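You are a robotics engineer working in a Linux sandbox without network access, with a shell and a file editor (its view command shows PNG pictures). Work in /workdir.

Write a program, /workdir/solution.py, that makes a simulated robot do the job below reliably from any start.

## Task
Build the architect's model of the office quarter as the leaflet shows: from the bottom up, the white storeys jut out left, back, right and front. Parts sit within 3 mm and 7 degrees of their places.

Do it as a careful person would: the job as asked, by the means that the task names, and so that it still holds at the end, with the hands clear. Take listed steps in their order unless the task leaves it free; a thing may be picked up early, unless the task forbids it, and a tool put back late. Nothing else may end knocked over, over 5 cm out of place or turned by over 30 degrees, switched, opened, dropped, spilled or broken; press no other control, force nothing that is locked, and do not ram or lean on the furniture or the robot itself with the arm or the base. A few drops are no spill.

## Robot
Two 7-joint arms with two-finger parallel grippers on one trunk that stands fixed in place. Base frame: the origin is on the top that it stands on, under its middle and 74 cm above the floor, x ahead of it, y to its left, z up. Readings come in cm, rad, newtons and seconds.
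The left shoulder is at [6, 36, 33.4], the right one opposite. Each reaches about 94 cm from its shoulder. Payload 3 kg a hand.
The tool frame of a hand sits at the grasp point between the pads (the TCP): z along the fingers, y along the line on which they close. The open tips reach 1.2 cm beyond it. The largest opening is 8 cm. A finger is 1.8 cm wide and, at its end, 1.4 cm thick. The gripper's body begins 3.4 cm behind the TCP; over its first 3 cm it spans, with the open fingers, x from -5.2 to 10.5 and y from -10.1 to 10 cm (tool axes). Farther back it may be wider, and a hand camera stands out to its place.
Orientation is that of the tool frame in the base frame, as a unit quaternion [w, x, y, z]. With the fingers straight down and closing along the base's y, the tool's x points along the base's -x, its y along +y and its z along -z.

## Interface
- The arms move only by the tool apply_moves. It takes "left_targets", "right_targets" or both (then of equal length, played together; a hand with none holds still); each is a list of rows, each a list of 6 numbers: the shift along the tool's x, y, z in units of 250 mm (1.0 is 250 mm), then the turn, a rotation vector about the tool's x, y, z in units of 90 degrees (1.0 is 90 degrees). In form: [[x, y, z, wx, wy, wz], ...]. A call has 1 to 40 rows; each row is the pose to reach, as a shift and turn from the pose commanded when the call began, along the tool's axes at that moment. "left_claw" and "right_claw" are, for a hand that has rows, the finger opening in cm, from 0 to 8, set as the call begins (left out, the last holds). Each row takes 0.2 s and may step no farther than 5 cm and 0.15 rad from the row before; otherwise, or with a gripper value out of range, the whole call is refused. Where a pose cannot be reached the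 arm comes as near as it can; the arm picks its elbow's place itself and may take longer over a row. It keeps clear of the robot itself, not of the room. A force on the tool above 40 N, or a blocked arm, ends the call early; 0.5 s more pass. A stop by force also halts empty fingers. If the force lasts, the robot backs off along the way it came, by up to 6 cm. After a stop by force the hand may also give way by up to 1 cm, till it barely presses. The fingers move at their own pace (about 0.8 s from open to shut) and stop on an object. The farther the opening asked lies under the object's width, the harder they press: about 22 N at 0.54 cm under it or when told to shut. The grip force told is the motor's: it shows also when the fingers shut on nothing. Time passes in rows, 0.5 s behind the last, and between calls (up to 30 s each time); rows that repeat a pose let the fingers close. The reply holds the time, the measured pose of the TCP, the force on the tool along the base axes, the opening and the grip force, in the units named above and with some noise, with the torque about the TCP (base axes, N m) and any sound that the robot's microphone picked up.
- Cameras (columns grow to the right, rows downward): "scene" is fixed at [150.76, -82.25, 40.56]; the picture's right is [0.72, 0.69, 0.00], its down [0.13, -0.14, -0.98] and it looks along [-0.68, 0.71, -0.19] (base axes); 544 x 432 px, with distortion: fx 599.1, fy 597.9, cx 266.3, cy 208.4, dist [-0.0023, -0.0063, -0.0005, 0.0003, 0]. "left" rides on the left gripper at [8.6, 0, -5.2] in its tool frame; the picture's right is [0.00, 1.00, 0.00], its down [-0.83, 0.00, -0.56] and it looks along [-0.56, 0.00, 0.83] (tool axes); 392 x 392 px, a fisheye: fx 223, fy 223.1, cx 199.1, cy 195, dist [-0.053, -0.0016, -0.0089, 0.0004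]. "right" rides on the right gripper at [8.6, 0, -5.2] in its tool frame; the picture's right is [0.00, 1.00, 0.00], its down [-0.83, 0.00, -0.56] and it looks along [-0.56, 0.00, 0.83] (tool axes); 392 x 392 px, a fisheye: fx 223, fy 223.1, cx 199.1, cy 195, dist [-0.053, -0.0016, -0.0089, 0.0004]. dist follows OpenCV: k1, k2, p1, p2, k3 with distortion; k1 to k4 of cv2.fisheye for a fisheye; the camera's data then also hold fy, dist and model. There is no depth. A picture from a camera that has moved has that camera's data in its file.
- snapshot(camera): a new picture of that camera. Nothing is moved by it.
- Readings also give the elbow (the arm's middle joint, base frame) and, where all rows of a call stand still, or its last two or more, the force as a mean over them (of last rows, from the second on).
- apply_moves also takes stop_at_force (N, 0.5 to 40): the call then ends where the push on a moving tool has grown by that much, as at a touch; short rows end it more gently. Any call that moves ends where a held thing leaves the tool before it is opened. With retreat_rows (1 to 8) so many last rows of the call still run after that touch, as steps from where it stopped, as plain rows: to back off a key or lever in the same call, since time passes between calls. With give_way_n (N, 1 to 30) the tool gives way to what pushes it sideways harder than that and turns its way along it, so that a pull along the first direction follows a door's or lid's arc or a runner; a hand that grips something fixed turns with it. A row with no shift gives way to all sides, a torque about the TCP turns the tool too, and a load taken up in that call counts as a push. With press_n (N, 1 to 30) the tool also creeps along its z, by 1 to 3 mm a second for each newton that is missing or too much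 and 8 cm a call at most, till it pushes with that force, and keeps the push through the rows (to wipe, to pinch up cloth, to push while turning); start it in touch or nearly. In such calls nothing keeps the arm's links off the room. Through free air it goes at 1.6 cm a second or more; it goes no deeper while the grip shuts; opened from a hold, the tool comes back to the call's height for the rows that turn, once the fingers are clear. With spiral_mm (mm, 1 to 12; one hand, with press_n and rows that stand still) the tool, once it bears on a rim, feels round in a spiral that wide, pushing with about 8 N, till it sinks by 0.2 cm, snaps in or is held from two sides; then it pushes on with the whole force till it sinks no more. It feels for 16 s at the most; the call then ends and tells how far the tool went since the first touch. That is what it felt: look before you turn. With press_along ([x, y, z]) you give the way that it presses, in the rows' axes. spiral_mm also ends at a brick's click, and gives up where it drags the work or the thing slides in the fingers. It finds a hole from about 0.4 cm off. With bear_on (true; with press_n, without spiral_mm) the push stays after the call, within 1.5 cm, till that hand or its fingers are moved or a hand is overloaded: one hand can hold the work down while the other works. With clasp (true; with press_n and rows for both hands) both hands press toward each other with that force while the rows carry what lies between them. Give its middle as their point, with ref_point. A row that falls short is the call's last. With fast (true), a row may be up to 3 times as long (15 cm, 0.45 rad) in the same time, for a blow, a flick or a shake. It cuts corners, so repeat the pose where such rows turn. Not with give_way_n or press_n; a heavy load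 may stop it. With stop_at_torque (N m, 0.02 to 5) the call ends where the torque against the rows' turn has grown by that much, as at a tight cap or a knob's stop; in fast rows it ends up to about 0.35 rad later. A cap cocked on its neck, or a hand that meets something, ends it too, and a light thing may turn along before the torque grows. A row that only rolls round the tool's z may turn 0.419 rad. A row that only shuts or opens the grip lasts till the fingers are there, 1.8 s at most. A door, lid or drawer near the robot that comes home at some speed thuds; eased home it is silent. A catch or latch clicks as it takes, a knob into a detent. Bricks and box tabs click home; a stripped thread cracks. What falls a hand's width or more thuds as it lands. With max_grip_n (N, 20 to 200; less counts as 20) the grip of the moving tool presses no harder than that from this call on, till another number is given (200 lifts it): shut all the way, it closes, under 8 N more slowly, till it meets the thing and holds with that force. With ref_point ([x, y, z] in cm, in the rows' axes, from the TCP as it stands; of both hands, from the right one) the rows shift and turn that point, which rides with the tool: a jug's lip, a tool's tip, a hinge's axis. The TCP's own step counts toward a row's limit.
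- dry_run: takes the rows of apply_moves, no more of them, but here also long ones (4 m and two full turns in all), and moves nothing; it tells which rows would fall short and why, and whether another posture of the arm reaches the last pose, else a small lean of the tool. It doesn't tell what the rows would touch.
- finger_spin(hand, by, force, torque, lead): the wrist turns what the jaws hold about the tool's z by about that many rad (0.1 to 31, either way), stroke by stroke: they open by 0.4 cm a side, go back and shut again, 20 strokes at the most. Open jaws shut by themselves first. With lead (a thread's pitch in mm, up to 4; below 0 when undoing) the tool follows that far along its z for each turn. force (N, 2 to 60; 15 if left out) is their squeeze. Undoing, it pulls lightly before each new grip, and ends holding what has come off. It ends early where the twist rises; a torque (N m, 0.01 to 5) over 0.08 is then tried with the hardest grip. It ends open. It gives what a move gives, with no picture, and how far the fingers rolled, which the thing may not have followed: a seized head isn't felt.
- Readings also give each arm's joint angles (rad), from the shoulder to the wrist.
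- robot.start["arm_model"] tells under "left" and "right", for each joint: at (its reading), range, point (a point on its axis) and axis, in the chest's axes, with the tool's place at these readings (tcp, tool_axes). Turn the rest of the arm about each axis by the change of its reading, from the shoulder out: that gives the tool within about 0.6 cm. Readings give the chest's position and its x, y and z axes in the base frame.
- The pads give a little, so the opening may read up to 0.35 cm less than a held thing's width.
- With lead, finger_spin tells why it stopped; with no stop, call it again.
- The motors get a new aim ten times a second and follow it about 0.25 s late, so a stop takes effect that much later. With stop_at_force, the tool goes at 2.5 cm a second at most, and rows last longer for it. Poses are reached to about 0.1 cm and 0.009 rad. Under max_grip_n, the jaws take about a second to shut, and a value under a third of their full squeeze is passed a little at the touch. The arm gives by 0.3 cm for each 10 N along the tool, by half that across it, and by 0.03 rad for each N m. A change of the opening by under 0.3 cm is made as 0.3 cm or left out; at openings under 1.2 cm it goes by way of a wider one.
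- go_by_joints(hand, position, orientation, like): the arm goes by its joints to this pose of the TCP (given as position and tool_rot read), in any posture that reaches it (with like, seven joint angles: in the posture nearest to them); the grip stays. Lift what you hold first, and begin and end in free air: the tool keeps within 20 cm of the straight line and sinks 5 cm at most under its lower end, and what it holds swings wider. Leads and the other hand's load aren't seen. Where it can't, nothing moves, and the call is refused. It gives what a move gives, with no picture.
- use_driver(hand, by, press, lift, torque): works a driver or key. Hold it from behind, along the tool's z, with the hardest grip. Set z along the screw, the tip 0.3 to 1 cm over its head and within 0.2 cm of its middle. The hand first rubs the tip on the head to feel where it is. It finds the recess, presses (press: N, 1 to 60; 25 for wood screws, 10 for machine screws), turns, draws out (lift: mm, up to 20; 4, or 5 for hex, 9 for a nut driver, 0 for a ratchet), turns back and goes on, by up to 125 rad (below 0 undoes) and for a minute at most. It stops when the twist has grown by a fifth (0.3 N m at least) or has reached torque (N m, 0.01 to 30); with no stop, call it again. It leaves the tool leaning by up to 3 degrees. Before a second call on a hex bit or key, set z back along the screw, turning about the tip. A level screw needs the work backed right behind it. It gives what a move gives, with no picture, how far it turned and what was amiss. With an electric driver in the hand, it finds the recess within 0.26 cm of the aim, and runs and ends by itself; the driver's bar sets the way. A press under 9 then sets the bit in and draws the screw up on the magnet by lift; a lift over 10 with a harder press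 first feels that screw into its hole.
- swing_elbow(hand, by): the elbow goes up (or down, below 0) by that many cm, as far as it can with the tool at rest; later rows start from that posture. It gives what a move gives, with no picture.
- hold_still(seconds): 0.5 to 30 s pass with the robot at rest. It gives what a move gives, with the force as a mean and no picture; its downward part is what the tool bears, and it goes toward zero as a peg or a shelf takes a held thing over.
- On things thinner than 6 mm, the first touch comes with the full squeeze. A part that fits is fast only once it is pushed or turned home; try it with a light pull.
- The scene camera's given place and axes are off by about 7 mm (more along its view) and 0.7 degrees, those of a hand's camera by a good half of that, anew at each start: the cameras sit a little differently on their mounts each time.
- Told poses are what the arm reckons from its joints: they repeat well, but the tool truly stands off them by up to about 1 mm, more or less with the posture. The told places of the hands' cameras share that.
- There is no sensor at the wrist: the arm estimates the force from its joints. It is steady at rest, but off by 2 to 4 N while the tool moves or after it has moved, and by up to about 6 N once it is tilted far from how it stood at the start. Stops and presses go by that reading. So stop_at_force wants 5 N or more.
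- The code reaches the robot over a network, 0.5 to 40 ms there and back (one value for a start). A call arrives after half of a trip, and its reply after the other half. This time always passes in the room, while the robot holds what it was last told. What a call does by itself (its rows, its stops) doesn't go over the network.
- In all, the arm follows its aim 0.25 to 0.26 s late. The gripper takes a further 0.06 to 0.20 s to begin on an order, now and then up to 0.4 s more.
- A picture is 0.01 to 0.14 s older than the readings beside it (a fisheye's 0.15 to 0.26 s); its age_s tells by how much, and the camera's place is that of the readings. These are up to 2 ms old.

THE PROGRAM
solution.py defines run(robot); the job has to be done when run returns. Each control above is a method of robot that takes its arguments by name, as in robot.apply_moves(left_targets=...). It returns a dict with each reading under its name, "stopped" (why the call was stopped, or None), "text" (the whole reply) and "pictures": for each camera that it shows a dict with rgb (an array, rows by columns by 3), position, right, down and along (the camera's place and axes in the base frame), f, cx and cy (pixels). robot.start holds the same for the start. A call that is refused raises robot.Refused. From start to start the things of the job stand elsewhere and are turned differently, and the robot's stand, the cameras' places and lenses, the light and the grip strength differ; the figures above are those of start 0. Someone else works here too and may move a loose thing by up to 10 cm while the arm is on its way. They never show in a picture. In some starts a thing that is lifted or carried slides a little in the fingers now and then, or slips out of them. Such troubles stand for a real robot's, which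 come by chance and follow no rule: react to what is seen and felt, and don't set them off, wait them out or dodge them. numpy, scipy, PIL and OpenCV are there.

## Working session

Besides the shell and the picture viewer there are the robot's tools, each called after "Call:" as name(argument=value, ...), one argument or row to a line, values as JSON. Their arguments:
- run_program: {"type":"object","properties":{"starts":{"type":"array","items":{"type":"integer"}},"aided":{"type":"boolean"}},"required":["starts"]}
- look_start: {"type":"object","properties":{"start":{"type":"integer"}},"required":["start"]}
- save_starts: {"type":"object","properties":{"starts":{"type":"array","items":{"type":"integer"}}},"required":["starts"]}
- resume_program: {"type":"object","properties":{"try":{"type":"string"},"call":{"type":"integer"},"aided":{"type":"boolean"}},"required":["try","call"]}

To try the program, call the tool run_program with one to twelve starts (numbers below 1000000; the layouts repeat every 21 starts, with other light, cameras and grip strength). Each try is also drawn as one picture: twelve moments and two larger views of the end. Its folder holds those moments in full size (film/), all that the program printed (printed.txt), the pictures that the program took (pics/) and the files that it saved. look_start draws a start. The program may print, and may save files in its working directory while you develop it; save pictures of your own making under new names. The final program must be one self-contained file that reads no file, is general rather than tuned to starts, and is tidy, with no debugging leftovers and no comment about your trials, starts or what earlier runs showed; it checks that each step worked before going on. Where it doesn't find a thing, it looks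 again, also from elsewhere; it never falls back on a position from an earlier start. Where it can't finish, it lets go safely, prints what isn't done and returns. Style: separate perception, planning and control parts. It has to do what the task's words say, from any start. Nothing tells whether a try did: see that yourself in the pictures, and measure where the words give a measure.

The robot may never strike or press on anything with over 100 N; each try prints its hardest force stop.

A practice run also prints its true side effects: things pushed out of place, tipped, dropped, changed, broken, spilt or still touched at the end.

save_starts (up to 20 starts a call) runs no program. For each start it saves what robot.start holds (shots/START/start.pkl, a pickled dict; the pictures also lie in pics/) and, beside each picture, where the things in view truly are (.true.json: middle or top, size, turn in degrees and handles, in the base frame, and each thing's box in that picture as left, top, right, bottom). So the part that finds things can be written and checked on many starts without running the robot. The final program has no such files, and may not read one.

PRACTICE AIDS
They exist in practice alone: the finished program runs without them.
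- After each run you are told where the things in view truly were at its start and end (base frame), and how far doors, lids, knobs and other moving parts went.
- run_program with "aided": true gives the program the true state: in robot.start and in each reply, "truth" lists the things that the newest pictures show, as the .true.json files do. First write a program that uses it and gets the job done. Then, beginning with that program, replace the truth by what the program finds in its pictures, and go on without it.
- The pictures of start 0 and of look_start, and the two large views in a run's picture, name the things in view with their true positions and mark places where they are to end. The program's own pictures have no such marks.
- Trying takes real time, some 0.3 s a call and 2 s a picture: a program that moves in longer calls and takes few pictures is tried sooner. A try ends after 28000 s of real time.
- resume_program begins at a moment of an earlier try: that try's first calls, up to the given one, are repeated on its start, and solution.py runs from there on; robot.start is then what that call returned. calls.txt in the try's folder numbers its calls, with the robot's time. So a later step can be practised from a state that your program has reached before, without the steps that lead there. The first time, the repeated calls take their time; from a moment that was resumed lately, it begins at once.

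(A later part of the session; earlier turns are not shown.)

View /tmp/a.png

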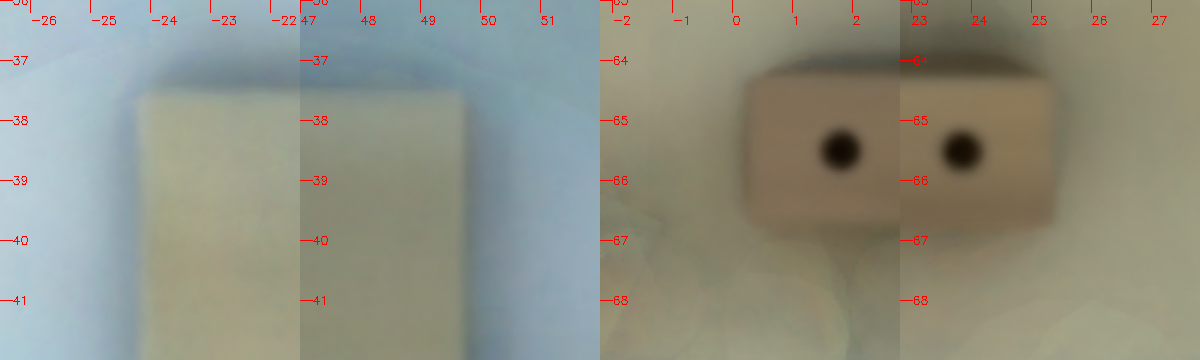

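```bash
cd /workdir; ls; wc src/*
```

```text
dev
layouts.txt
pics
runs
shots
solution.py
src
start0
   192    824   7304 src/1_geometry.py
   392   2713  21295 src/2_kit.py
   764   4982  41176 src/3_perception.py
   607   4101  34878 src/4_planning.py
   151    663   6558 src/5_control.py
   534   2564  26177 src/6_job.py
  2640  15847 137388 total
```

```bash
cd /workdir; cat src/4_planning.py
```

```text
# ======================================================================================
# Planning
# ======================================================================================

POINTING_DOWN = np.diag([-1.0, 1.0, -1.0])
PAD_MIDDLE = 0.33
STAND_OFF = 7.0
HOVER = 1.2
LEAST_GAP, CRUISE_GAP, CRUISE_FLOOR, FREE_AIR = 0.1, 1.5, 7.5, 36.0
ROW_SHIFT, ROW_TURN = 4.5, 0.135
HANDOVER_COST, BLIND_COST, DETOUR_COST = 6.0, 8.0, 17.0

# The hand behind its fingers, in the tool frame and with a margin: palm, plug box, camera, its stalk and wrist.
HAND_BACK = Body.wrapped([
    Solid([(x * half, y * 10.4, z) for x in (-1, 1) for y in (-1, 1) for half, z in ((2.15, -3.3), (3.3, -10.5))]),
    Solid.box((-5.45, -2.0, -8.3), (-2.0, 2.0, -4.15)),
    Solid.box((6.9, -1.6, -8.5), (10.85, 1.6, -4.6)),
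    Solid.box((2.0, -1.3, -10.3), (8.5, 1.3, -6.3)),
    Solid.box((-4.7, -9.8, -16.3), (4.7, 9.8, -10.5)),
    Solid.box((-5.2, -5.2, -27), (5.2, 5.2, -16.3))], 1.6)

# Balls that make up the forearm: each one's share of the way from the elbow to the wrist, and its bulge to the side.
LINK_BALLS = ((0, 0), (0.25, 0), (0.5, 0), (0.75, 0), (1, 0), (0.54, 3.0), (0.77, 5.5), (1, 7.5))
LINK_RADIUS = 6.5

# The arms keep out of the room that the cameras do not survey, and off the side where the other one is parked.
UNSEEN = Body([Solid.box((-200, 65.3, 0), (200, 200, 200)), Solid.box((-200, -200, 0), (200, -65.3, 200)),
               Solid.box((-200, -200, 0), (-11, 200, 200))])
CROSS_REACH, SIDE_REACH = 35.0, 63.6


@lru_cache(maxsize=None)
def hand_body(opening):
    return Body.joined([Body.wrapped(finger_solids(opening), 0.5), HAND_BACK])


@lru_cache(maxsize=None)
def hand_corners(opening):
    return np.vstack([solid.corners for solid in finger_solids(opening)[::3] + HAND_BACK.solids])


class Grasp:
    """A way to hold a part: the tool's pose in the part's frame, and the width between the pads."""

    def __init__(self, shape, hold, width, cost=0.0, firm=True):
        self.shape, self.hold, self.width, self.cost, self.firm = shape, hold, width, cost, firm
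        self.hand = hand_body(round(width, 1))

    @cached_property
    def fits(self):
        """Whether the hand touches the part with its pads only."""
        body, ajar = self.shape.body, hand_body(round(min(8.0, self.width + 0.6), 1))
        return (body.gap(hand_body(round(self.width + 0.2, 1)), self.hold) > 0.02
                and all(body.gap(ajar, backed(self.hold, distance)) > 0.1 for distance in (0.7, 1.5, 3)))

    @cached_property
    def hides_trunk(self):
        """Whether the hand's camera sees a tree so much from above that the crown covers the trunk."""
        return self.shape is TREE and degrees_between(transform(self.hold, CAMERA_MOUNT[:3, 3]) - 0.7 * EZ, EZ) < 30


# An arm at a part that lies at a frame, with the opening for the way there and back.
Stance = namedtuple("Stance", "cost arm frame grasp opening")
# A part's way from where it is taken to where it is left, which is its seat or a free spot. With a
# handover, the meeting holds the stances of the giver and the taker.
Plan = namedtuple("Plan", "cost thing pick meeting drop seats")
Load = namedtuple("Load", "thing grasp")


class Arm:
    """An arm's kinematics, with its latest readings and what it holds."""

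    def __init__(self, side, model, chest):
        self.side, self.camera = side, Camera()
        self.rest, self.limits = np.array(model["at"]), np.array(model["range"])
        self.points, self.axes = transform(chest, model["point"]), np.array(model["axis"]) @ chest[:3, :3].T
        self.rest_tool = chest @ pose(model["tcp"], np.array(model["tool_axes"]).T)
        self.shoulder = self.points[0]
        self.outward = np.sign(self.shoulder[1])
        self.parking = pose(self.shoulder + (44, 11 * self.outward + 3, -3), turn(EZ, -90 * self.outward) @ POINTING_DOWN)
        self.tool = self.commanded = self.rest_tool
        self.joints, self.opening, self.squeeze, self.bearing, self.load = self.rest, 8.0, 0.0, 0.0, None

    def forward(self, joints):
        """For each row of joint angles the tool's rotation and position, and the joints' points and axes."""
        rotation, shift = np.tile(np.eye(3), (len(joints), 1, 1)), np.zeros((len(joints), 3))
        turns = Rotation.from_rotvec(((joints - self.rest)[..., None] * self.axes).reshape(-1, 3)).as_matrix().reshape(-1, 7, 3, 3)
        points, axes = np.zeros((2, len(joints), 7, 3))
        for joint in range(7):
            points[:, joint], axes[:, joint] = rotation @ self.points[joint] + shift, rotation @ self.axes[joint]
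            rotation = rotation @ turns[:, joint]
            shift = points[:, joint] - rotation @ self.points[joint]
        return rotation @ self.rest_tool[:3, :3], rotation @ self.rest_tool[:3, 3] + shift, points, axes

    def solve(self, tools, joints, rounds, raising=0.0):
        """Moves rows of joint angles towards tool poses, raising the elbow at a rate; also tells which arrived."""
        for _ in range(rounds):
            rotation, position, points, axes = self.forward(joints)
            error = np.c_[(tools[:, :3, 3] - position) / 40, Rotation.from_matrix(tools[:, :3, :3] @ rotation.transpose(0, 2, 1)).as_rotvec()]
            size = np.linalg.norm(error, axis=1)
            if size.max() < 0.004:
                break
            jacobian = np.concatenate([np.cross(axes, position[:, None] - points) / 40, axes], 2)
            pull = -raising * joints * (0, 0, 1, 0, 0, 0, 0) * np.clip(10 * size, 0, 1)[:, None]
            wanted = error * np.minimum(1, 0.3 / (size + 1e-9))[:, None] - np.einsum("njk,nj->nk", jacobian, pull)
            square = jacobian.transpose(0, 2, 1) @ jacobian + 0.002 * np.eye(6)
            joints = joints + pull + (jacobian @ np.linalg.solve(square, wanted[..., None]))[..., 0]
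        return joints, size < 0.01

    def postures(self, tools):
        """Joint angles for tool poses, with the elbow up; also tells which poses they reach."""
        joints = np.tile([0, 0.45, 0, 1.95, 0, 0.8, 0], (len(tools), 1))
        joints[:, 0] = np.radians(heading(tools[:, :3, 3] - self.shoulder)) * self.axes[0, 2]
        rotation, _, _, axes = self.forward(joints)
        joints[:, 6] = np.radians(wrapped_degrees(tool_yaw(tools[:, :3, :3]) - tool_yaw(rotation))) * np.sign(axes[:, 6, 2])
        joints, reached = self.solve(tools, joints, 16, 0.15)
        middle = self.limits[6].mean()
        joints[:, 6] = middle + np.radians(wrapped_degrees(np.degrees(joints[:, 6] - middle)))
        return joints, reached

    def slack(self, joints):
        """The least angle by which the joints stay off their limits and the elbow off its full stretch."""
        return np.minimum(np.minimum(joints - self.limits[:, 0], self.limits[:, 1] - joints).min(1), joints[:, 3] - 0.55)

    def links(self, joints):
        """The middles of balls that make up the forearm and the shoulder's housing."""
        _, _, points, axes = self.forward(joints)
        elbow, wrist = points[:, 3], points[:, 5]
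        forearm = [elbow + share * (wrist - elbow) - bulge * axes[:, 5] for share, bulge in LINK_BALLS]
        return np.stack(forearm + [self.shoulder - 6.0 * axes[:, 1] - 5.0 * EZ], 1)

    @staticmethod
    def links_clear(links, obstacles):
        return obstacles.distances(links.reshape(-1, 3), LINK_RADIUS).reshape(len(links), -1).min(1) >= LINK_RADIUS

    def strain(self, tools, obstacles):
        """A cost for each tool pose, without end where the arm cannot take it."""
        joints, reached = self.postures(tools)
        slack, links = self.slack(joints), self.links(joints)
        cost = 4 * (1 - slack / 0.7).clip(0) ** 2 + (1 - joints[:, 5] / 0.3).clip(0) + 0.3 * joints[:, 4] ** 2
        cost += (np.linalg.norm(tools[:, :2, 3] - self.shoulder[:2], axis=1) / 80) ** 2 + 0.03 * joints[:, 6] ** 2
        sides = np.c_[tools[:, 1, :3] @ hand_corners(8.0).T + tools[:, 1, 3:], links[:, :, 1] - LINK_RADIUS * self.outward]
        inside = ((-self.outward * sides).max(1) < CROSS_REACH) & ((self.outward * sides).max(1) < SIDE_REACH)
        return np.where(reached & (slack > 0.15) & inside & self.links_clear(links, obstacles), cost, np.inf)

    def can_follow(self, tools, obstacles):
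        """Whether the arm gets through the tool poses from its present posture, no nearer to limits than it is now."""
        joints = [self.joints[None]]
        least = min(0.03, self.slack(joints[0])[0] - 0.02)
        for tool in tools:
            step, reached = self.solve(tool[None], joints[-1], 5)
            if not reached[0] or self.slack(step)[0] < least:
                return False
            joints.append(step)
        gaps = obstacles.distances(self.links(np.vstack(joints)).reshape(-1, 3), LINK_RADIUS).reshape(len(joints), -1)
        return gaps.min() >= gaps[0].min() - 0.5

    @property
    def sag(self):
        """How far the elbow has wandered round from its highest place, as an angle of the upper arm."""
        return abs(self.joints[2] - self.postures(self.tool[None])[0][0, 2])

    @property
    def is_parked(self):
        return np.linalg.norm(twist_between(self.tool, self.parking) * (1, 1, 1, 10, 10, 10)) < 2

    @property
    def load_frame(self):
        return self.tool @ inverse(self.load.grasp.hold)

    def hold_at(self, frame):
        """Notes that the load is at a frame now."""
        thing, grasp = self.load
        self.load = Load(thing, Grasp(thing.shape, inverse(frame) @ self.tool, grasp.width))
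        thing.move_to(frame)

    @property
    def holding(self):
        """The stance in which the arm holds its load now."""
        return Stance(0.0, self, self.load_frame, self.load.grasp, None)

    def moving_body(self, opening=None):
        """The hand with its load, in the tool frame."""
        hand = hand_body(round(self.opening if opening is None else opening, 1))
        return Body.joined([hand, self.load.thing.shape.body.placed(inverse(self.load.grasp.hold))]) if self.load else hand

    def standing_body(self):
        """The hand with its load, and the forearm, where they are now."""
        balls = [Solid.box(link - LINK_RADIUS * 0.8, link + LINK_RADIUS * 0.8) for link in self.links(self.joints[None])[0]]
        return Body.joined([self.moving_body().placed(self.tool), Body(balls)])


def swing_vectors(rotations):
    """The rotation vectors that lean a tool from straight down to its direction."""
    along = rotations[..., 2]
    return unit(np.cross(-EZ, along)) * np.arccos(np.clip(-along[..., 2:], -1, 1))


def tool_yaw(rotations):
    upright = Rotation.from_rotvec(-swing_vectors(rotations)).as_matrix() @ rotations
    return heading(-upright[..., 0])


def eased(rows):
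    """Shares of a way that takes so many rows at full speed, with slower rows at both ends."""
    for count in itertools.count(1):
        steps = np.minimum(0.3 * np.minimum(np.arange(count) + 1, count - np.arange(count)), 1)
        if steps.sum() >= rows:
            return np.cumsum(steps) / steps.sum()


def leg(start, end, long_way=False, stride=ROW_SHIFT):
    """Tool poses from start to end; the tool turns about the vertical the short way round, or the long."""
    swings = swing_vectors(np.array([start[:3, :3], end[:3, :3]]))
    yaw = tool_yaw(start[:3, :3])
    spin = wrapped_degrees(tool_yaw(end[:3, :3]) - yaw)
    spin -= 360 * np.sign(spin) * long_way
    shift = end[:3, 3] - start[:3, 3]
    rows = max(np.linalg.norm(shift) / stride, (np.radians(abs(spin)) + np.linalg.norm(swings[1] - swings[0])) / ROW_TURN)
    return [pose(start[:3, 3] + share * shift, Rotation.from_rotvec(swings[0] + share * (swings[1] - swings[0])).as_matrix()
                 @ turn(EZ, yaw + share * spin) @ POINTING_DOWN) for share in eased(rows) if rows > 0.003]


@lru_cache(maxsize=None)
def grasps(shape):
    result = []
    for grip in shape.grips:
        for closing in [EY] if grip.closing is None else [grip.closing, -grip.closing]:
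            for pitch, setback in itertools.product(range(0, 360, 15), grip.setbacks):
                along = turn(closing, pitch) @ (EZ if closing[2] == 0 else EX)
                hold = pose(grip.point - (PAD_MIDDLE + setback) * along, np.c_[np.cross(closing, along), closing, along])
                result.append(Grasp(shape, hold, grip.width, grip.cost + 0.8 * setback, grip.firm))
    return result


def crowding(gap, comfort=0.8):
    return 3 * max(0.0, 1 - gap / comfort) ** 2


def approach(obstacles, tool, width, least=LEAST_GAP):
    """The cost of bringing the hand to a tool pose along its fingers and closing it there, with the best opening."""
    if obstacles.gap(hand_body(round(width, 1)), tool) < least:
        return np.inf, None
    options = [(np.inf, None)]
    for margin, cost in ((1.8, 0), (1.1, 0.4), (0.6, 1.5)):
        opening = round(min(8.0, width + margin), 1)
        hand = hand_body(opening)
        if cost < min(options)[0] and obstacles.gap(hand, tool) >= least:
            gap = min(obstacles.gap(hand, backed(tool, distance)) for distance in (0.5, 1.5, 3, 5, STAND_OFF))
            if gap >= least:
                options.append((cost + crowding(gap - least + LEAST_GAP), opening))
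    return min(options)


@lru_cache(maxsize=None)
def pairings(give, take):
    """Ways for two hands to hold a part at once, as cost, the taker's turn about the part and both openings."""
    options, giving = [], give.hand.placed(give.hold)
    for symmetry in give.shape.symmetries[::3 if give.shape.is_round else 1]:
        hold = symmetry @ take.hold
        if 55 < degrees_between(hold[:3, 2], give.hold[:3, 2]) < 140:
            cost, opening = approach(giving, hold, take.width, 0.35)
            more, release = approach(take.hand.placed(hold), give.hold, give.width, 0.35) if opening else (0, None)
            if release:
                options.append((cost + more + 0.7 * (1 - hold[:3, 0] @ give.hold[:3, 2]), symmetry, opening, release))
    return sorted(options, key=lambda option: option[0])


def rolled_level(shape, frame):
    """A round part's pose, turned about its own axis so that its y lies level."""
    level = np.cross(EZ, frame[:3, 2])
    if not shape.is_round or np.linalg.norm(level) < 0.02:
        return frame
    return pose(frame[:3, 3], np.c_[np.cross(unit(level), frame[:3, 2]), unit(level), frame[:3, 2]])


class Site:
    """The frames at which a part is taken or may be left, and the arms' stances there.

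    The tool leans no more than the steepest angle, keeps the least gap, and should have the focus in sight.
    """

    def __init__(self, shape, frames, obstacles, steepest, costs=0.0, focus=None, least=LEAST_GAP, blind_cost=0.0):
        self.shape, self.frames, self.obstacles, self.steepest, self.costs = shape, frames, obstacles, steepest, costs
        self.focus, self.least, self.blind_cost = focus, least, blind_cost
        self.stances, self.approaches, self.variant_costs = {}, {}, {}

    def lean_costs(self, grasp):
< truncated lines 289-372 >
...ross + down


class Planner:
    """Chooses grasps, handovers, viewpoints and routes that keep clear of what is known."""

    def __init__(self, world, arms):
        self.world, self.arms = world, arms
        self.failures = []

    def other(self, arm):
        return next(other for other in self.arms if other is not arm)

    def obstacles(self, without=()):
        return Body.joined([TABLE, UNSEEN] + [thing.body for thing in self.world.things if thing not in without])

    def route(self, arm, goal, opening=None):
        """Tool poses to a goal, or None if there is no way. At either end the hand may first draw back."""
        body, obstacles = arm.moving_body(opening), Body.joined([self.obstacles(), self.other(arm).standing_body()])
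        for out, back, escapes in ((0, 0, False), (6, 0, False), (0, 6, False), (6, 6, False), (12, 12, False), (0, 0, True)):
            way, start, end = Way(body, obstacles, escapes), backed(arm.tool, out), backed(goal, back)
            leaving, arriving = way.near(arm.tool, start, arm.tool), way.near(end, goal, goal)
            if leaving is not None and arriving is not None:
                for tools in itertools.islice(way.over(start, end), 8):
                    if arm.can_follow(leaving + tools + arriving + [goal], way.obstacles):
                        return leaving + tools + arriving
        return None

    def way_up(self, arm):
        """Tool poses straight up into free air, whatever the elbow does on the way; else None."""
        way = Way(arm.moving_body(), Body.joined([self.obstacles(), self.other(arm).standing_body()]), True)
        return way.near(arm.tool, raised(arm.tool, max(0, FREE_AIR - arm.tool[2, 3])), arm.tool)

    def viewpoints(self, arms, eye, target, yaw=None):
        """Arms and tool poses that put a camera at the eye and look at the target, the easiest first."""
        obstacles, options = self.obstacles(), []
        uprights = yaws(30, yaw or 0, (yaw or 0) + 359) @ POINTING_DOWN
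        rotations = np.array([rotation_onto(upright @ CAMERA_MOUNT[:3, 2], unit(target - eye)) @ upright for upright in uprights])
        tools = np.array([pose(eye - rotation @ CAMERA_MOUNT[:3, 3], rotation) for rotation in rotations])
        leans = degrees_between(rotations[..., 2], -EZ)
        for arm in arms:
            wish = tool_yaw(arm.tool[:3, :3]) if yaw is None else yaw
            costs = arm.strain(tools, obstacles) + np.where(leans < 46, (leans / 40) ** 2, np.inf)
            costs += np.abs(wrapped_degrees(tool_yaw(rotations) - wish)) / (120 if yaw is None else 20)
            costs += np.linalg.norm(arm.tool[:3, 3] - eye) / 40
            body = arm.moving_body(8.0 if arm.load is None else None)
            options += [(cost, arm, tool) for cost, tool in zip(costs, tools) if cost < np.inf
                        and obstacles.gap(body, tool) >= CRUISE_GAP and transform(tool, body.skin)[:, 2].min() >= CRUISE_FLOOR]
        return [option[1:] for option in sorted(options, key=lambda option: option[0])]

    def note_failure(self, stance):
        self.failures.append((stance.arm, stance.frame @ stance.grasp.hold))

    def doubted(self, stance):
        """The stance, at a higher cost for each time that one like it has failed."""
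        if stance.frame is None:
            return stance
        twists = [twist_between(tool, stance.frame @ stance.grasp.hold) for arm, tool in self.failures if arm is stance.arm]
        alike = sum(np.linalg.norm(twist[:3]) < 1.5 and np.linalg.norm(twist[3:]) < 0.3 for twist in twists)
        return stance._replace(cost=stance.cost + 2.0 * alike)

    def source(self, thing, ignored=(), least=LEAST_GAP, foreseen=()):
        frames = rolled_level(thing.shape, thing.frame) @ thing.shape.symmetries
        obstacles = Body.joined([self.obstacles([thing, *ignored]), *foreseen])
        return Site(thing.shape, frames, obstacles, 62, focus=thing.centre + 0.3 * EZ, least=least)

    def seat(self, index, ignored):
        step, aim = STEPS[index], self.world.aim(index)
        return Site(step.shape, aim @ step.shape.symmetries, self.obstacles(ignored), 95,
                    focus=aim[:3, 3] + (step.depth + 0.3) * EZ, blind_cost=BLIND_COST)

    def free_spots(self, thing, shunned, least, holder):
        """A site with the roomiest spots of the board near a part but far from shunned points, and its rests there."""
        shape, board = thing.shape, self.world.board
        spots = transform(board.frame, grid((0, 0, RACK_TOP), BOARD.corners.max(0)[:2] - shape.radius - 2, 1.5))
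        others = [solid for solid in self.world.solids(thing) if solid is not board.body.solids[0]]
        room = Body(others).distances(spots, shape.radius + 4) - shape.radius
        costs = 2 * (1 - room / 4) ** 2 + np.linalg.norm(spots - thing.centre, axis=1) / 30 + np.where(room < 0.3, 50, 0)
        for point in shunned:
            costs += (16 - np.linalg.norm(spots - point, axis=1)).clip(0)
        costs += 2 - self.world.leaflet.body.distances(spots, 12) / 12 - self.world.plinth.body.distances(spots, 12) / 12
        costs += (np.abs(spots[:, 1]) > 45) + (spots[:, 0] < 40)
        if holder:
            costs += (-holder.outward * spots[:, 1] - 16).clip(0)
        rests = [(np.eye(3), 8 * shape.is_peg), (turn(EX, 90), 3), (turn(EX, -90), 3), (turn(EX, 180), 9)]
        frames, frame_costs = [], []
        for _ in range(3):
            spot, cost = spots[costs.argmin()], costs.min()
            costs[np.linalg.norm(spots - spot, axis=1) < 8] = np.inf
            for (rest, rest_cost), yaw in itertools.product(rests[:2] if shape.is_peg else rests, yaws(30)):
                frame = pose(spot - yaw @ rest @ shape.centre, yaw @ rest)
                frame = raised(frame, BOARD_TOP - transform(frame, shape.skin)[:, 2].min())
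                if not shape.is_round or shape.is_peg or abs(rest[2, 2]) > 0.5:
                    for symmetry in shape.symmetries[::6 if shape.is_round else 4]:
                        frames.append(frame @ symmetry)
                        frame_costs.append(cost + rest_cost)
        return Site(shape, np.array(frames), self.obstacles([thing]), 62, np.array(frame_costs), least=least)

    def stances(self, site, budget, target=None, firm=True):
        """The stances at a site within a budget, the cheapest first; with a target, only those that may suit that too."""
        result, sites = [], [site, target] if target else [site]
        for grasp in grasps(site.shape):
            spare = budget - grasp.cost
            if (grasp.firm or not firm) and sum(each.lean_costs(grasp).min() for each in sites) <= spare \
                    and grasp.fits and sum(each.open_costs(grasp).min() for each in sites) <= spare:
                result += [self.doubted(site.stance(arm, grasp)) for arm in self.arms]
        result = [stance._replace(cost=stance.cost + stance.grasp.cost) for stance in result]
        return sorted((stance for stance in result if stance.cost < np.inf), key=lambda stance: stance.cost)

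    def meeting(self, thing, give, take):
        """The cost and the two stances for passing a part between the arms, or None."""
        obstacles = self.obstacles([thing])
        for cost, symmetry, opening, release in pairings(give.grasp, take.grasp)[:2]:
            frames, costs = self.meeting_frames(give, symmetry @ take.grasp.hold)
            sides = [(give.arm, give.grasp.hold), (take.arm, symmetry @ take.grasp.hold)]
            for arm, hold in sides:
                costs += arm.strain(np.r_[frames @ hold, frames @ backed(hold, STAND_OFF)], obstacles).reshape(2, -1).max(0) / 2
            for index in np.argsort(costs)[:np.isfinite(costs).sum()]:
                tools = [frames[index] @ hold for _, hold in sides]
                if all(obstacles.gap(hand_body(4.0), tool) >= CRUISE_GAP + 0.4
                       and transform(tool, HAND_BACK.skin)[:, 2].min() > CRUISE_FLOOR for tool in tools):
                    return cost + costs[index], (give._replace(frame=frames[index], opening=release),
                                                 take._replace(frame=frames[index] @ symmetry, opening=opening))
        return None

    def meeting_frames(self, give, other_hold):
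        """Poses of a part in the air, with their costs, at which the two hands that hold it form a V."""
        ours, theirs = give.grasp.hold[:3, 2], other_hold[:3, 2]
        up, aside = -unit(ours + theirs), unit(theirs - ours) * give.arm.outward
        upright = np.array([np.cross(aside, up), aside, up])
        frames, costs = [], []
        for spot, height, yaw, lean in itertools.product(grid(self.world.board.centre * (1, 0, 0), (0, 12), 12),
                                                         (15, 21, 32), (-25, 0, 25), (0, 20)):
            rotation = turn(EZ, yaw) @ turn(EY, lean) @ upright
            frames.append(pose(spot + height * EZ - rotation @ give.grasp.hold[:3, 3], rotation))
            costs.append((height - 15) / 12 + 0.5 * (np.linalg.norm((spot - self.world.plinth.centre)[:2]) < 14))
        return np.array(frames), np.array(costs)

    def direct_plans(self, thing, picks, target, seats):
        drops = [self.doubted(target.stance(pick.arm, pick.grasp)) for pick in picks]
        return [Plan(pick.cost + drop.cost, thing, pick, None, drop, seats) for pick, drop in zip(picks, drops) if drop.cost < np.inf]

    def handover_plans(self, thing, picks, drops, budget):
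        pairs = [(pick.cost + drop.cost + HANDOVER_COST, pick, drop) for pick in picks for drop in drops if pick.arm is not drop.arm]
        plans = []
        for cost, pick, drop in sorted(pairs, key=lambda pair: pair[0])[:150]:
            if cost > budget or len(plans) >= 4:
                break
            meeting = self.meeting(thing, pick, drop)
            if meeting:
                plans.append(Plan(cost + meeting[0], thing, pick, meeting[1], drop, True))
        return plans

    def plan_seating(self, index, things, ignored=(), held=None):
        """The cheapest plan that takes one of the things, or the one held in a stance, to a step's seat."""
        sites = [(thing, None if held else self.source(thing, ignored), self.seat(index, [thing, *ignored])) for thing in things]
        best = None
        for budget in (0.7, 2, 4, 7, 11, 16):
            plans = []
            for thing, source, target in sites:
                plans += self.direct_plans(thing, [held] if held else self.stances(source, budget, target), target, True)
                if budget > HANDOVER_COST:
                    spare = (budget - HANDOVER_COST) / 2 + 1
                    picks = [held] if held else self.stances(source, spare)
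                    plans += self.handover_plans(thing, picks, self.stances(target, spare), budget + 3)
            best = min(plans, key=lambda plan: plan.cost, default=None)
            if best and best.cost <= 1.2 * budget + 1.8:
                break
        return best

    def plan_set_down(self, thing, held=None, shunned=(), least=LEAST_GAP):
        """The cheapest plan that takes a thing, or the one held in a stance, to a free spot."""
        target = self.free_spots(thing, shunned, least if held else LEAST_GAP, held and held.arm)
        source = None if held else self.source(thing, least=least)
        for budget in (3, 7, 12):
            picks = [held] if held else self.stances(source, budget, firm=False)
            picks = [pick for arm in self.arms for pick in [pick for pick in picks if pick.arm is arm][:4]]
            plans = self.direct_plans(thing, picks, target, False)
            if plans:
                return min(plans, key=lambda plan: plan.cost)
        return None

    def in_the_way(self, thing, frame, heights):
        """The loose parts that a thing would meet on its way straight up from a frame."""
        return [other for other in self.world.loose if other is not thing
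                and min(other.body.gap(thing.shape.body, raised(frame, height)) for height in heights)
                < (min(other.body.gap(thing.shape.body, frame), 0) - 0.2 if heights[0] else 0.2)]

    def crowd_round(self, index, things):
        """The loose parts that keep the hand from the best way to do a step, and the points where they do."""
        wish = self.plan_seating(index, things, self.world.loose)
        if wish is None:
            return [], []
        stances = wish.pick, wish.drop
        return [other for other in self.world.loose if other is not wish.thing and any(
            approach(other.body, stance.frame @ stance.grasp.hold, stance.grasp.width)[0] > 2 for stance in stances)
        ], [stance.frame[:3, 3] for stance in stances]

    def detours(self, index, free, covers, desperate):
        """Plans, or None for each that fails, that make a step easier by moving a part to a free spot."""
        for thing in covers:
            yield self.plan_set_down(thing)
        for thing in free:
            yield None if thing.moves else self.plan_set_down(thing)
        crowd, points = self.crowd_round(index, free)
        for thing in sorted(crowd, key=lambda thing: thing.moves):
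            yield None if thing.moves > 1 else self.plan_set_down(thing, shunned=points)
        for least, thing in itertools.product((0.0, -0.2), covers + free + crowd) if desperate else ():
            yield self.plan_set_down(thing, shunned=[thing.centre], least=least)

    def plan_rescue(self, thing):
        """A plan that takes a part away if the growing model would shut it in; else None."""
        world = self.world
        if world.plinth.body.distances(thing.centre[None], 12)[0] >= 12:
            return None
        last = max(index for index, step in enumerate(STEPS) if step.shape is thing.shape)
        model = [STEPS[index].shape.body.placed(world.place(index)) for index in range(last)]
        site = self.source(thing, world.loose, foreseen=model)
        for stance in (stance for budget in (0.5, 3, 7, 10) for stance in self.stances(site, budget, firm=False)):
            if approach(Body.joined([UNSEEN, *model]), stance.frame @ stance.grasp.hold, stance.grasp.width, 0.5)[1]:
                return None
        return self.plan_set_down(thing)

    def plan_step(self, index):
        """The next thing to carry for a step: its part, or first a part to a spot where it is not in the way."""
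        kind = [thing for thing in self.world.loose if thing.shape is STEPS[index].shape]
        covers = {thing: self.in_the_way(thing, self.world.aim(index), (0, 1.5, 3))
                  + self.in_the_way(thing, thing.frame, (0.7, 1.5, 3)) for thing in kind}
        free = [thing for thing in kind if not covers[thing]]
        plan = self.plan_seating(index, free)
        if plan and plan.cost < DETOUR_COST:
            return plan
        covers = list(dict.fromkeys(other for thing in kind for other in covers[thing]))
        return next(filter(None, self.detours(index, free, covers, plan is None)), plan)
```

```bash
cd /workdir; sed -n 286,375p src/4_planning.py
```

```text
        self.stances, self.approaches, self.variant_costs = {}, {}, {}

    def lean_costs(self, grasp):
        lean = degrees_between(self.frames[:, :3, :3] @ grasp.hold[:3, 2], -EZ)
        costs = (lean / 30) ** 2 + lean / 40 + self.costs + self.blind_cost * grasp.hides_trunk
        return np.where(lean <= self.steepest, costs, np.inf)

    def open_costs(self, grasp):
        """The lean costs, without end where a corner of the hand would be too near to something."""
        if grasp not in self.variant_costs:
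            costs = self.variant_costs[grasp] = self.lean_costs(grasp)
            variants, corners = np.flatnonzero(np.isfinite(costs)), hand_corners(round(min(8.0, grasp.width + 0.6), 1))
            if len(variants):
                points = np.vstack([transform(tool, corners) for tool in self.frames[variants] @ grasp.hold])
                costs[variants[self.obstacles.distances(points, 0.2).reshape(len(variants), -1).min(1) < self.least]] = np.inf
        return self.variant_costs[grasp].copy()

    def approach(self, grasp, variant):
        key = grasp, variant
        if key not in self.approaches:
            tool = self.frames[variant] @ grasp.hold
            cost, opening = approach(self.obstacles, tool, grasp.width, self.least)
            if opening and any(self.obstacles.gap(grasp.hand, raised(tool, height)) < self.least for height in (1, 2.5, 4, 6)):
                cost = np.inf
            if cost < np.inf and self.focus is not None:
                eye = transform(raised(tool, 2.0), CAMERA_MOUNT[:3, 3])
                cost += 3.0 * any(solid.hides(eye, self.focus[None])[0] for solid in self.obstacles.solids)
            self.approaches[key] = cost, opening
        return self.approaches[key]

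    def stance(self, arm, grasp):
        """The arm's cheapest stance with a grasp; its cost is without end if there is none."""
        key = arm, grasp
        if key not in self.stances:
            best, costs = Stance(np.inf, arm, None, grasp, None), self.open_costs(grasp)
            variants = np.flatnonzero(np.isfinite(costs))
            if len(variants):
                tools = self.frames[variants] @ grasp.hold
                strains = arm.strain(np.r_[tools, [backed(tool, STAND_OFF) for tool in tools]], self.obstacles)
                costs[variants] += strains.reshape(2, -1).max(0)
            for variant in np.argsort(costs):
                if costs[variant] >= best.cost:
                    break
                cost, opening = self.approach(grasp, variant)
                if costs[variant] + cost < best.cost:
                    best = Stance(costs[variant] + cost, arm, self.frames[variant], grasp, opening)
            self.stances[key] = best
        return self.stances[key]


class Way:
    """Finds paths for a moving body among obstacles. One that escapes may begin too near, if it gets no nearer."""

    def __init__(self, body, obstacles, escapes):
        self.body, self.obstacles, self.escapes = body, obstacles, escapes

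    def straight(self, start, end, least, long_way=False):
        """Tool poses that keep the least gap, in shorter rows where it is narrow; else None."""
        tools, narrowest = leg(start, end, long_way), CRUISE_GAP
        widest = self.obstacles.gap(self.body, start) if self.escapes else np.inf
        for tool in tools:
            gap = self.obstacles.gap(self.body, tool)
            if gap < min(least, widest - 0.1):
                return None
            narrowest, widest = min(narrowest, gap), max(widest, gap)
        return tools if narrowest >= CRUISE_GAP else leg(start, end, long_way, ROW_SHIFT / 3)

    def near(self, start, end, resting):
        """A straight path that comes no closer to things than the body is at a resting pose."""
        return self.straight(start, end, min(self.obstacles.gap(self.body, resting) - 0.15, LEAST_GAP))

    def over(self, start, goal):
        """Paths that go up, across and down, the lowest first."""
        twist, least = twist_between(start, goal), CRUISE_GAP
        nearby = np.linalg.norm(twist[:2]) < 3 and np.linalg.norm(twist[3:]) < 0.2
        if nearby:
            least = np.clip(0.8 * min(self.obstacles.gap(self.body, end) for end in (start, goal)), LEAST_GAP, CRUISE_GAP)
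        for height in np.arange(min(start[2, 3], goal[2, 3]), 46, 2.5):
            first, last = (raised(end, max(0, height - end[2, 3])) for end in (start, goal))
            for long_way in (False, True):
                lowest = min((self.body.skin @ tool[2, :3]).min() + tool[2, 3] for tool in [first] + leg(first, last, long_way))
                across = self.straight(first, last, least, long_way) if lowest >= CRUISE_FLOOR or nearby > long_way else None
                if across is not None:
                    up, down = self.near(start, first, start), self.near(last, goal, goal)
                    if up is None or down is None:
                        return
                    yield up + across + down


class Planner:
```

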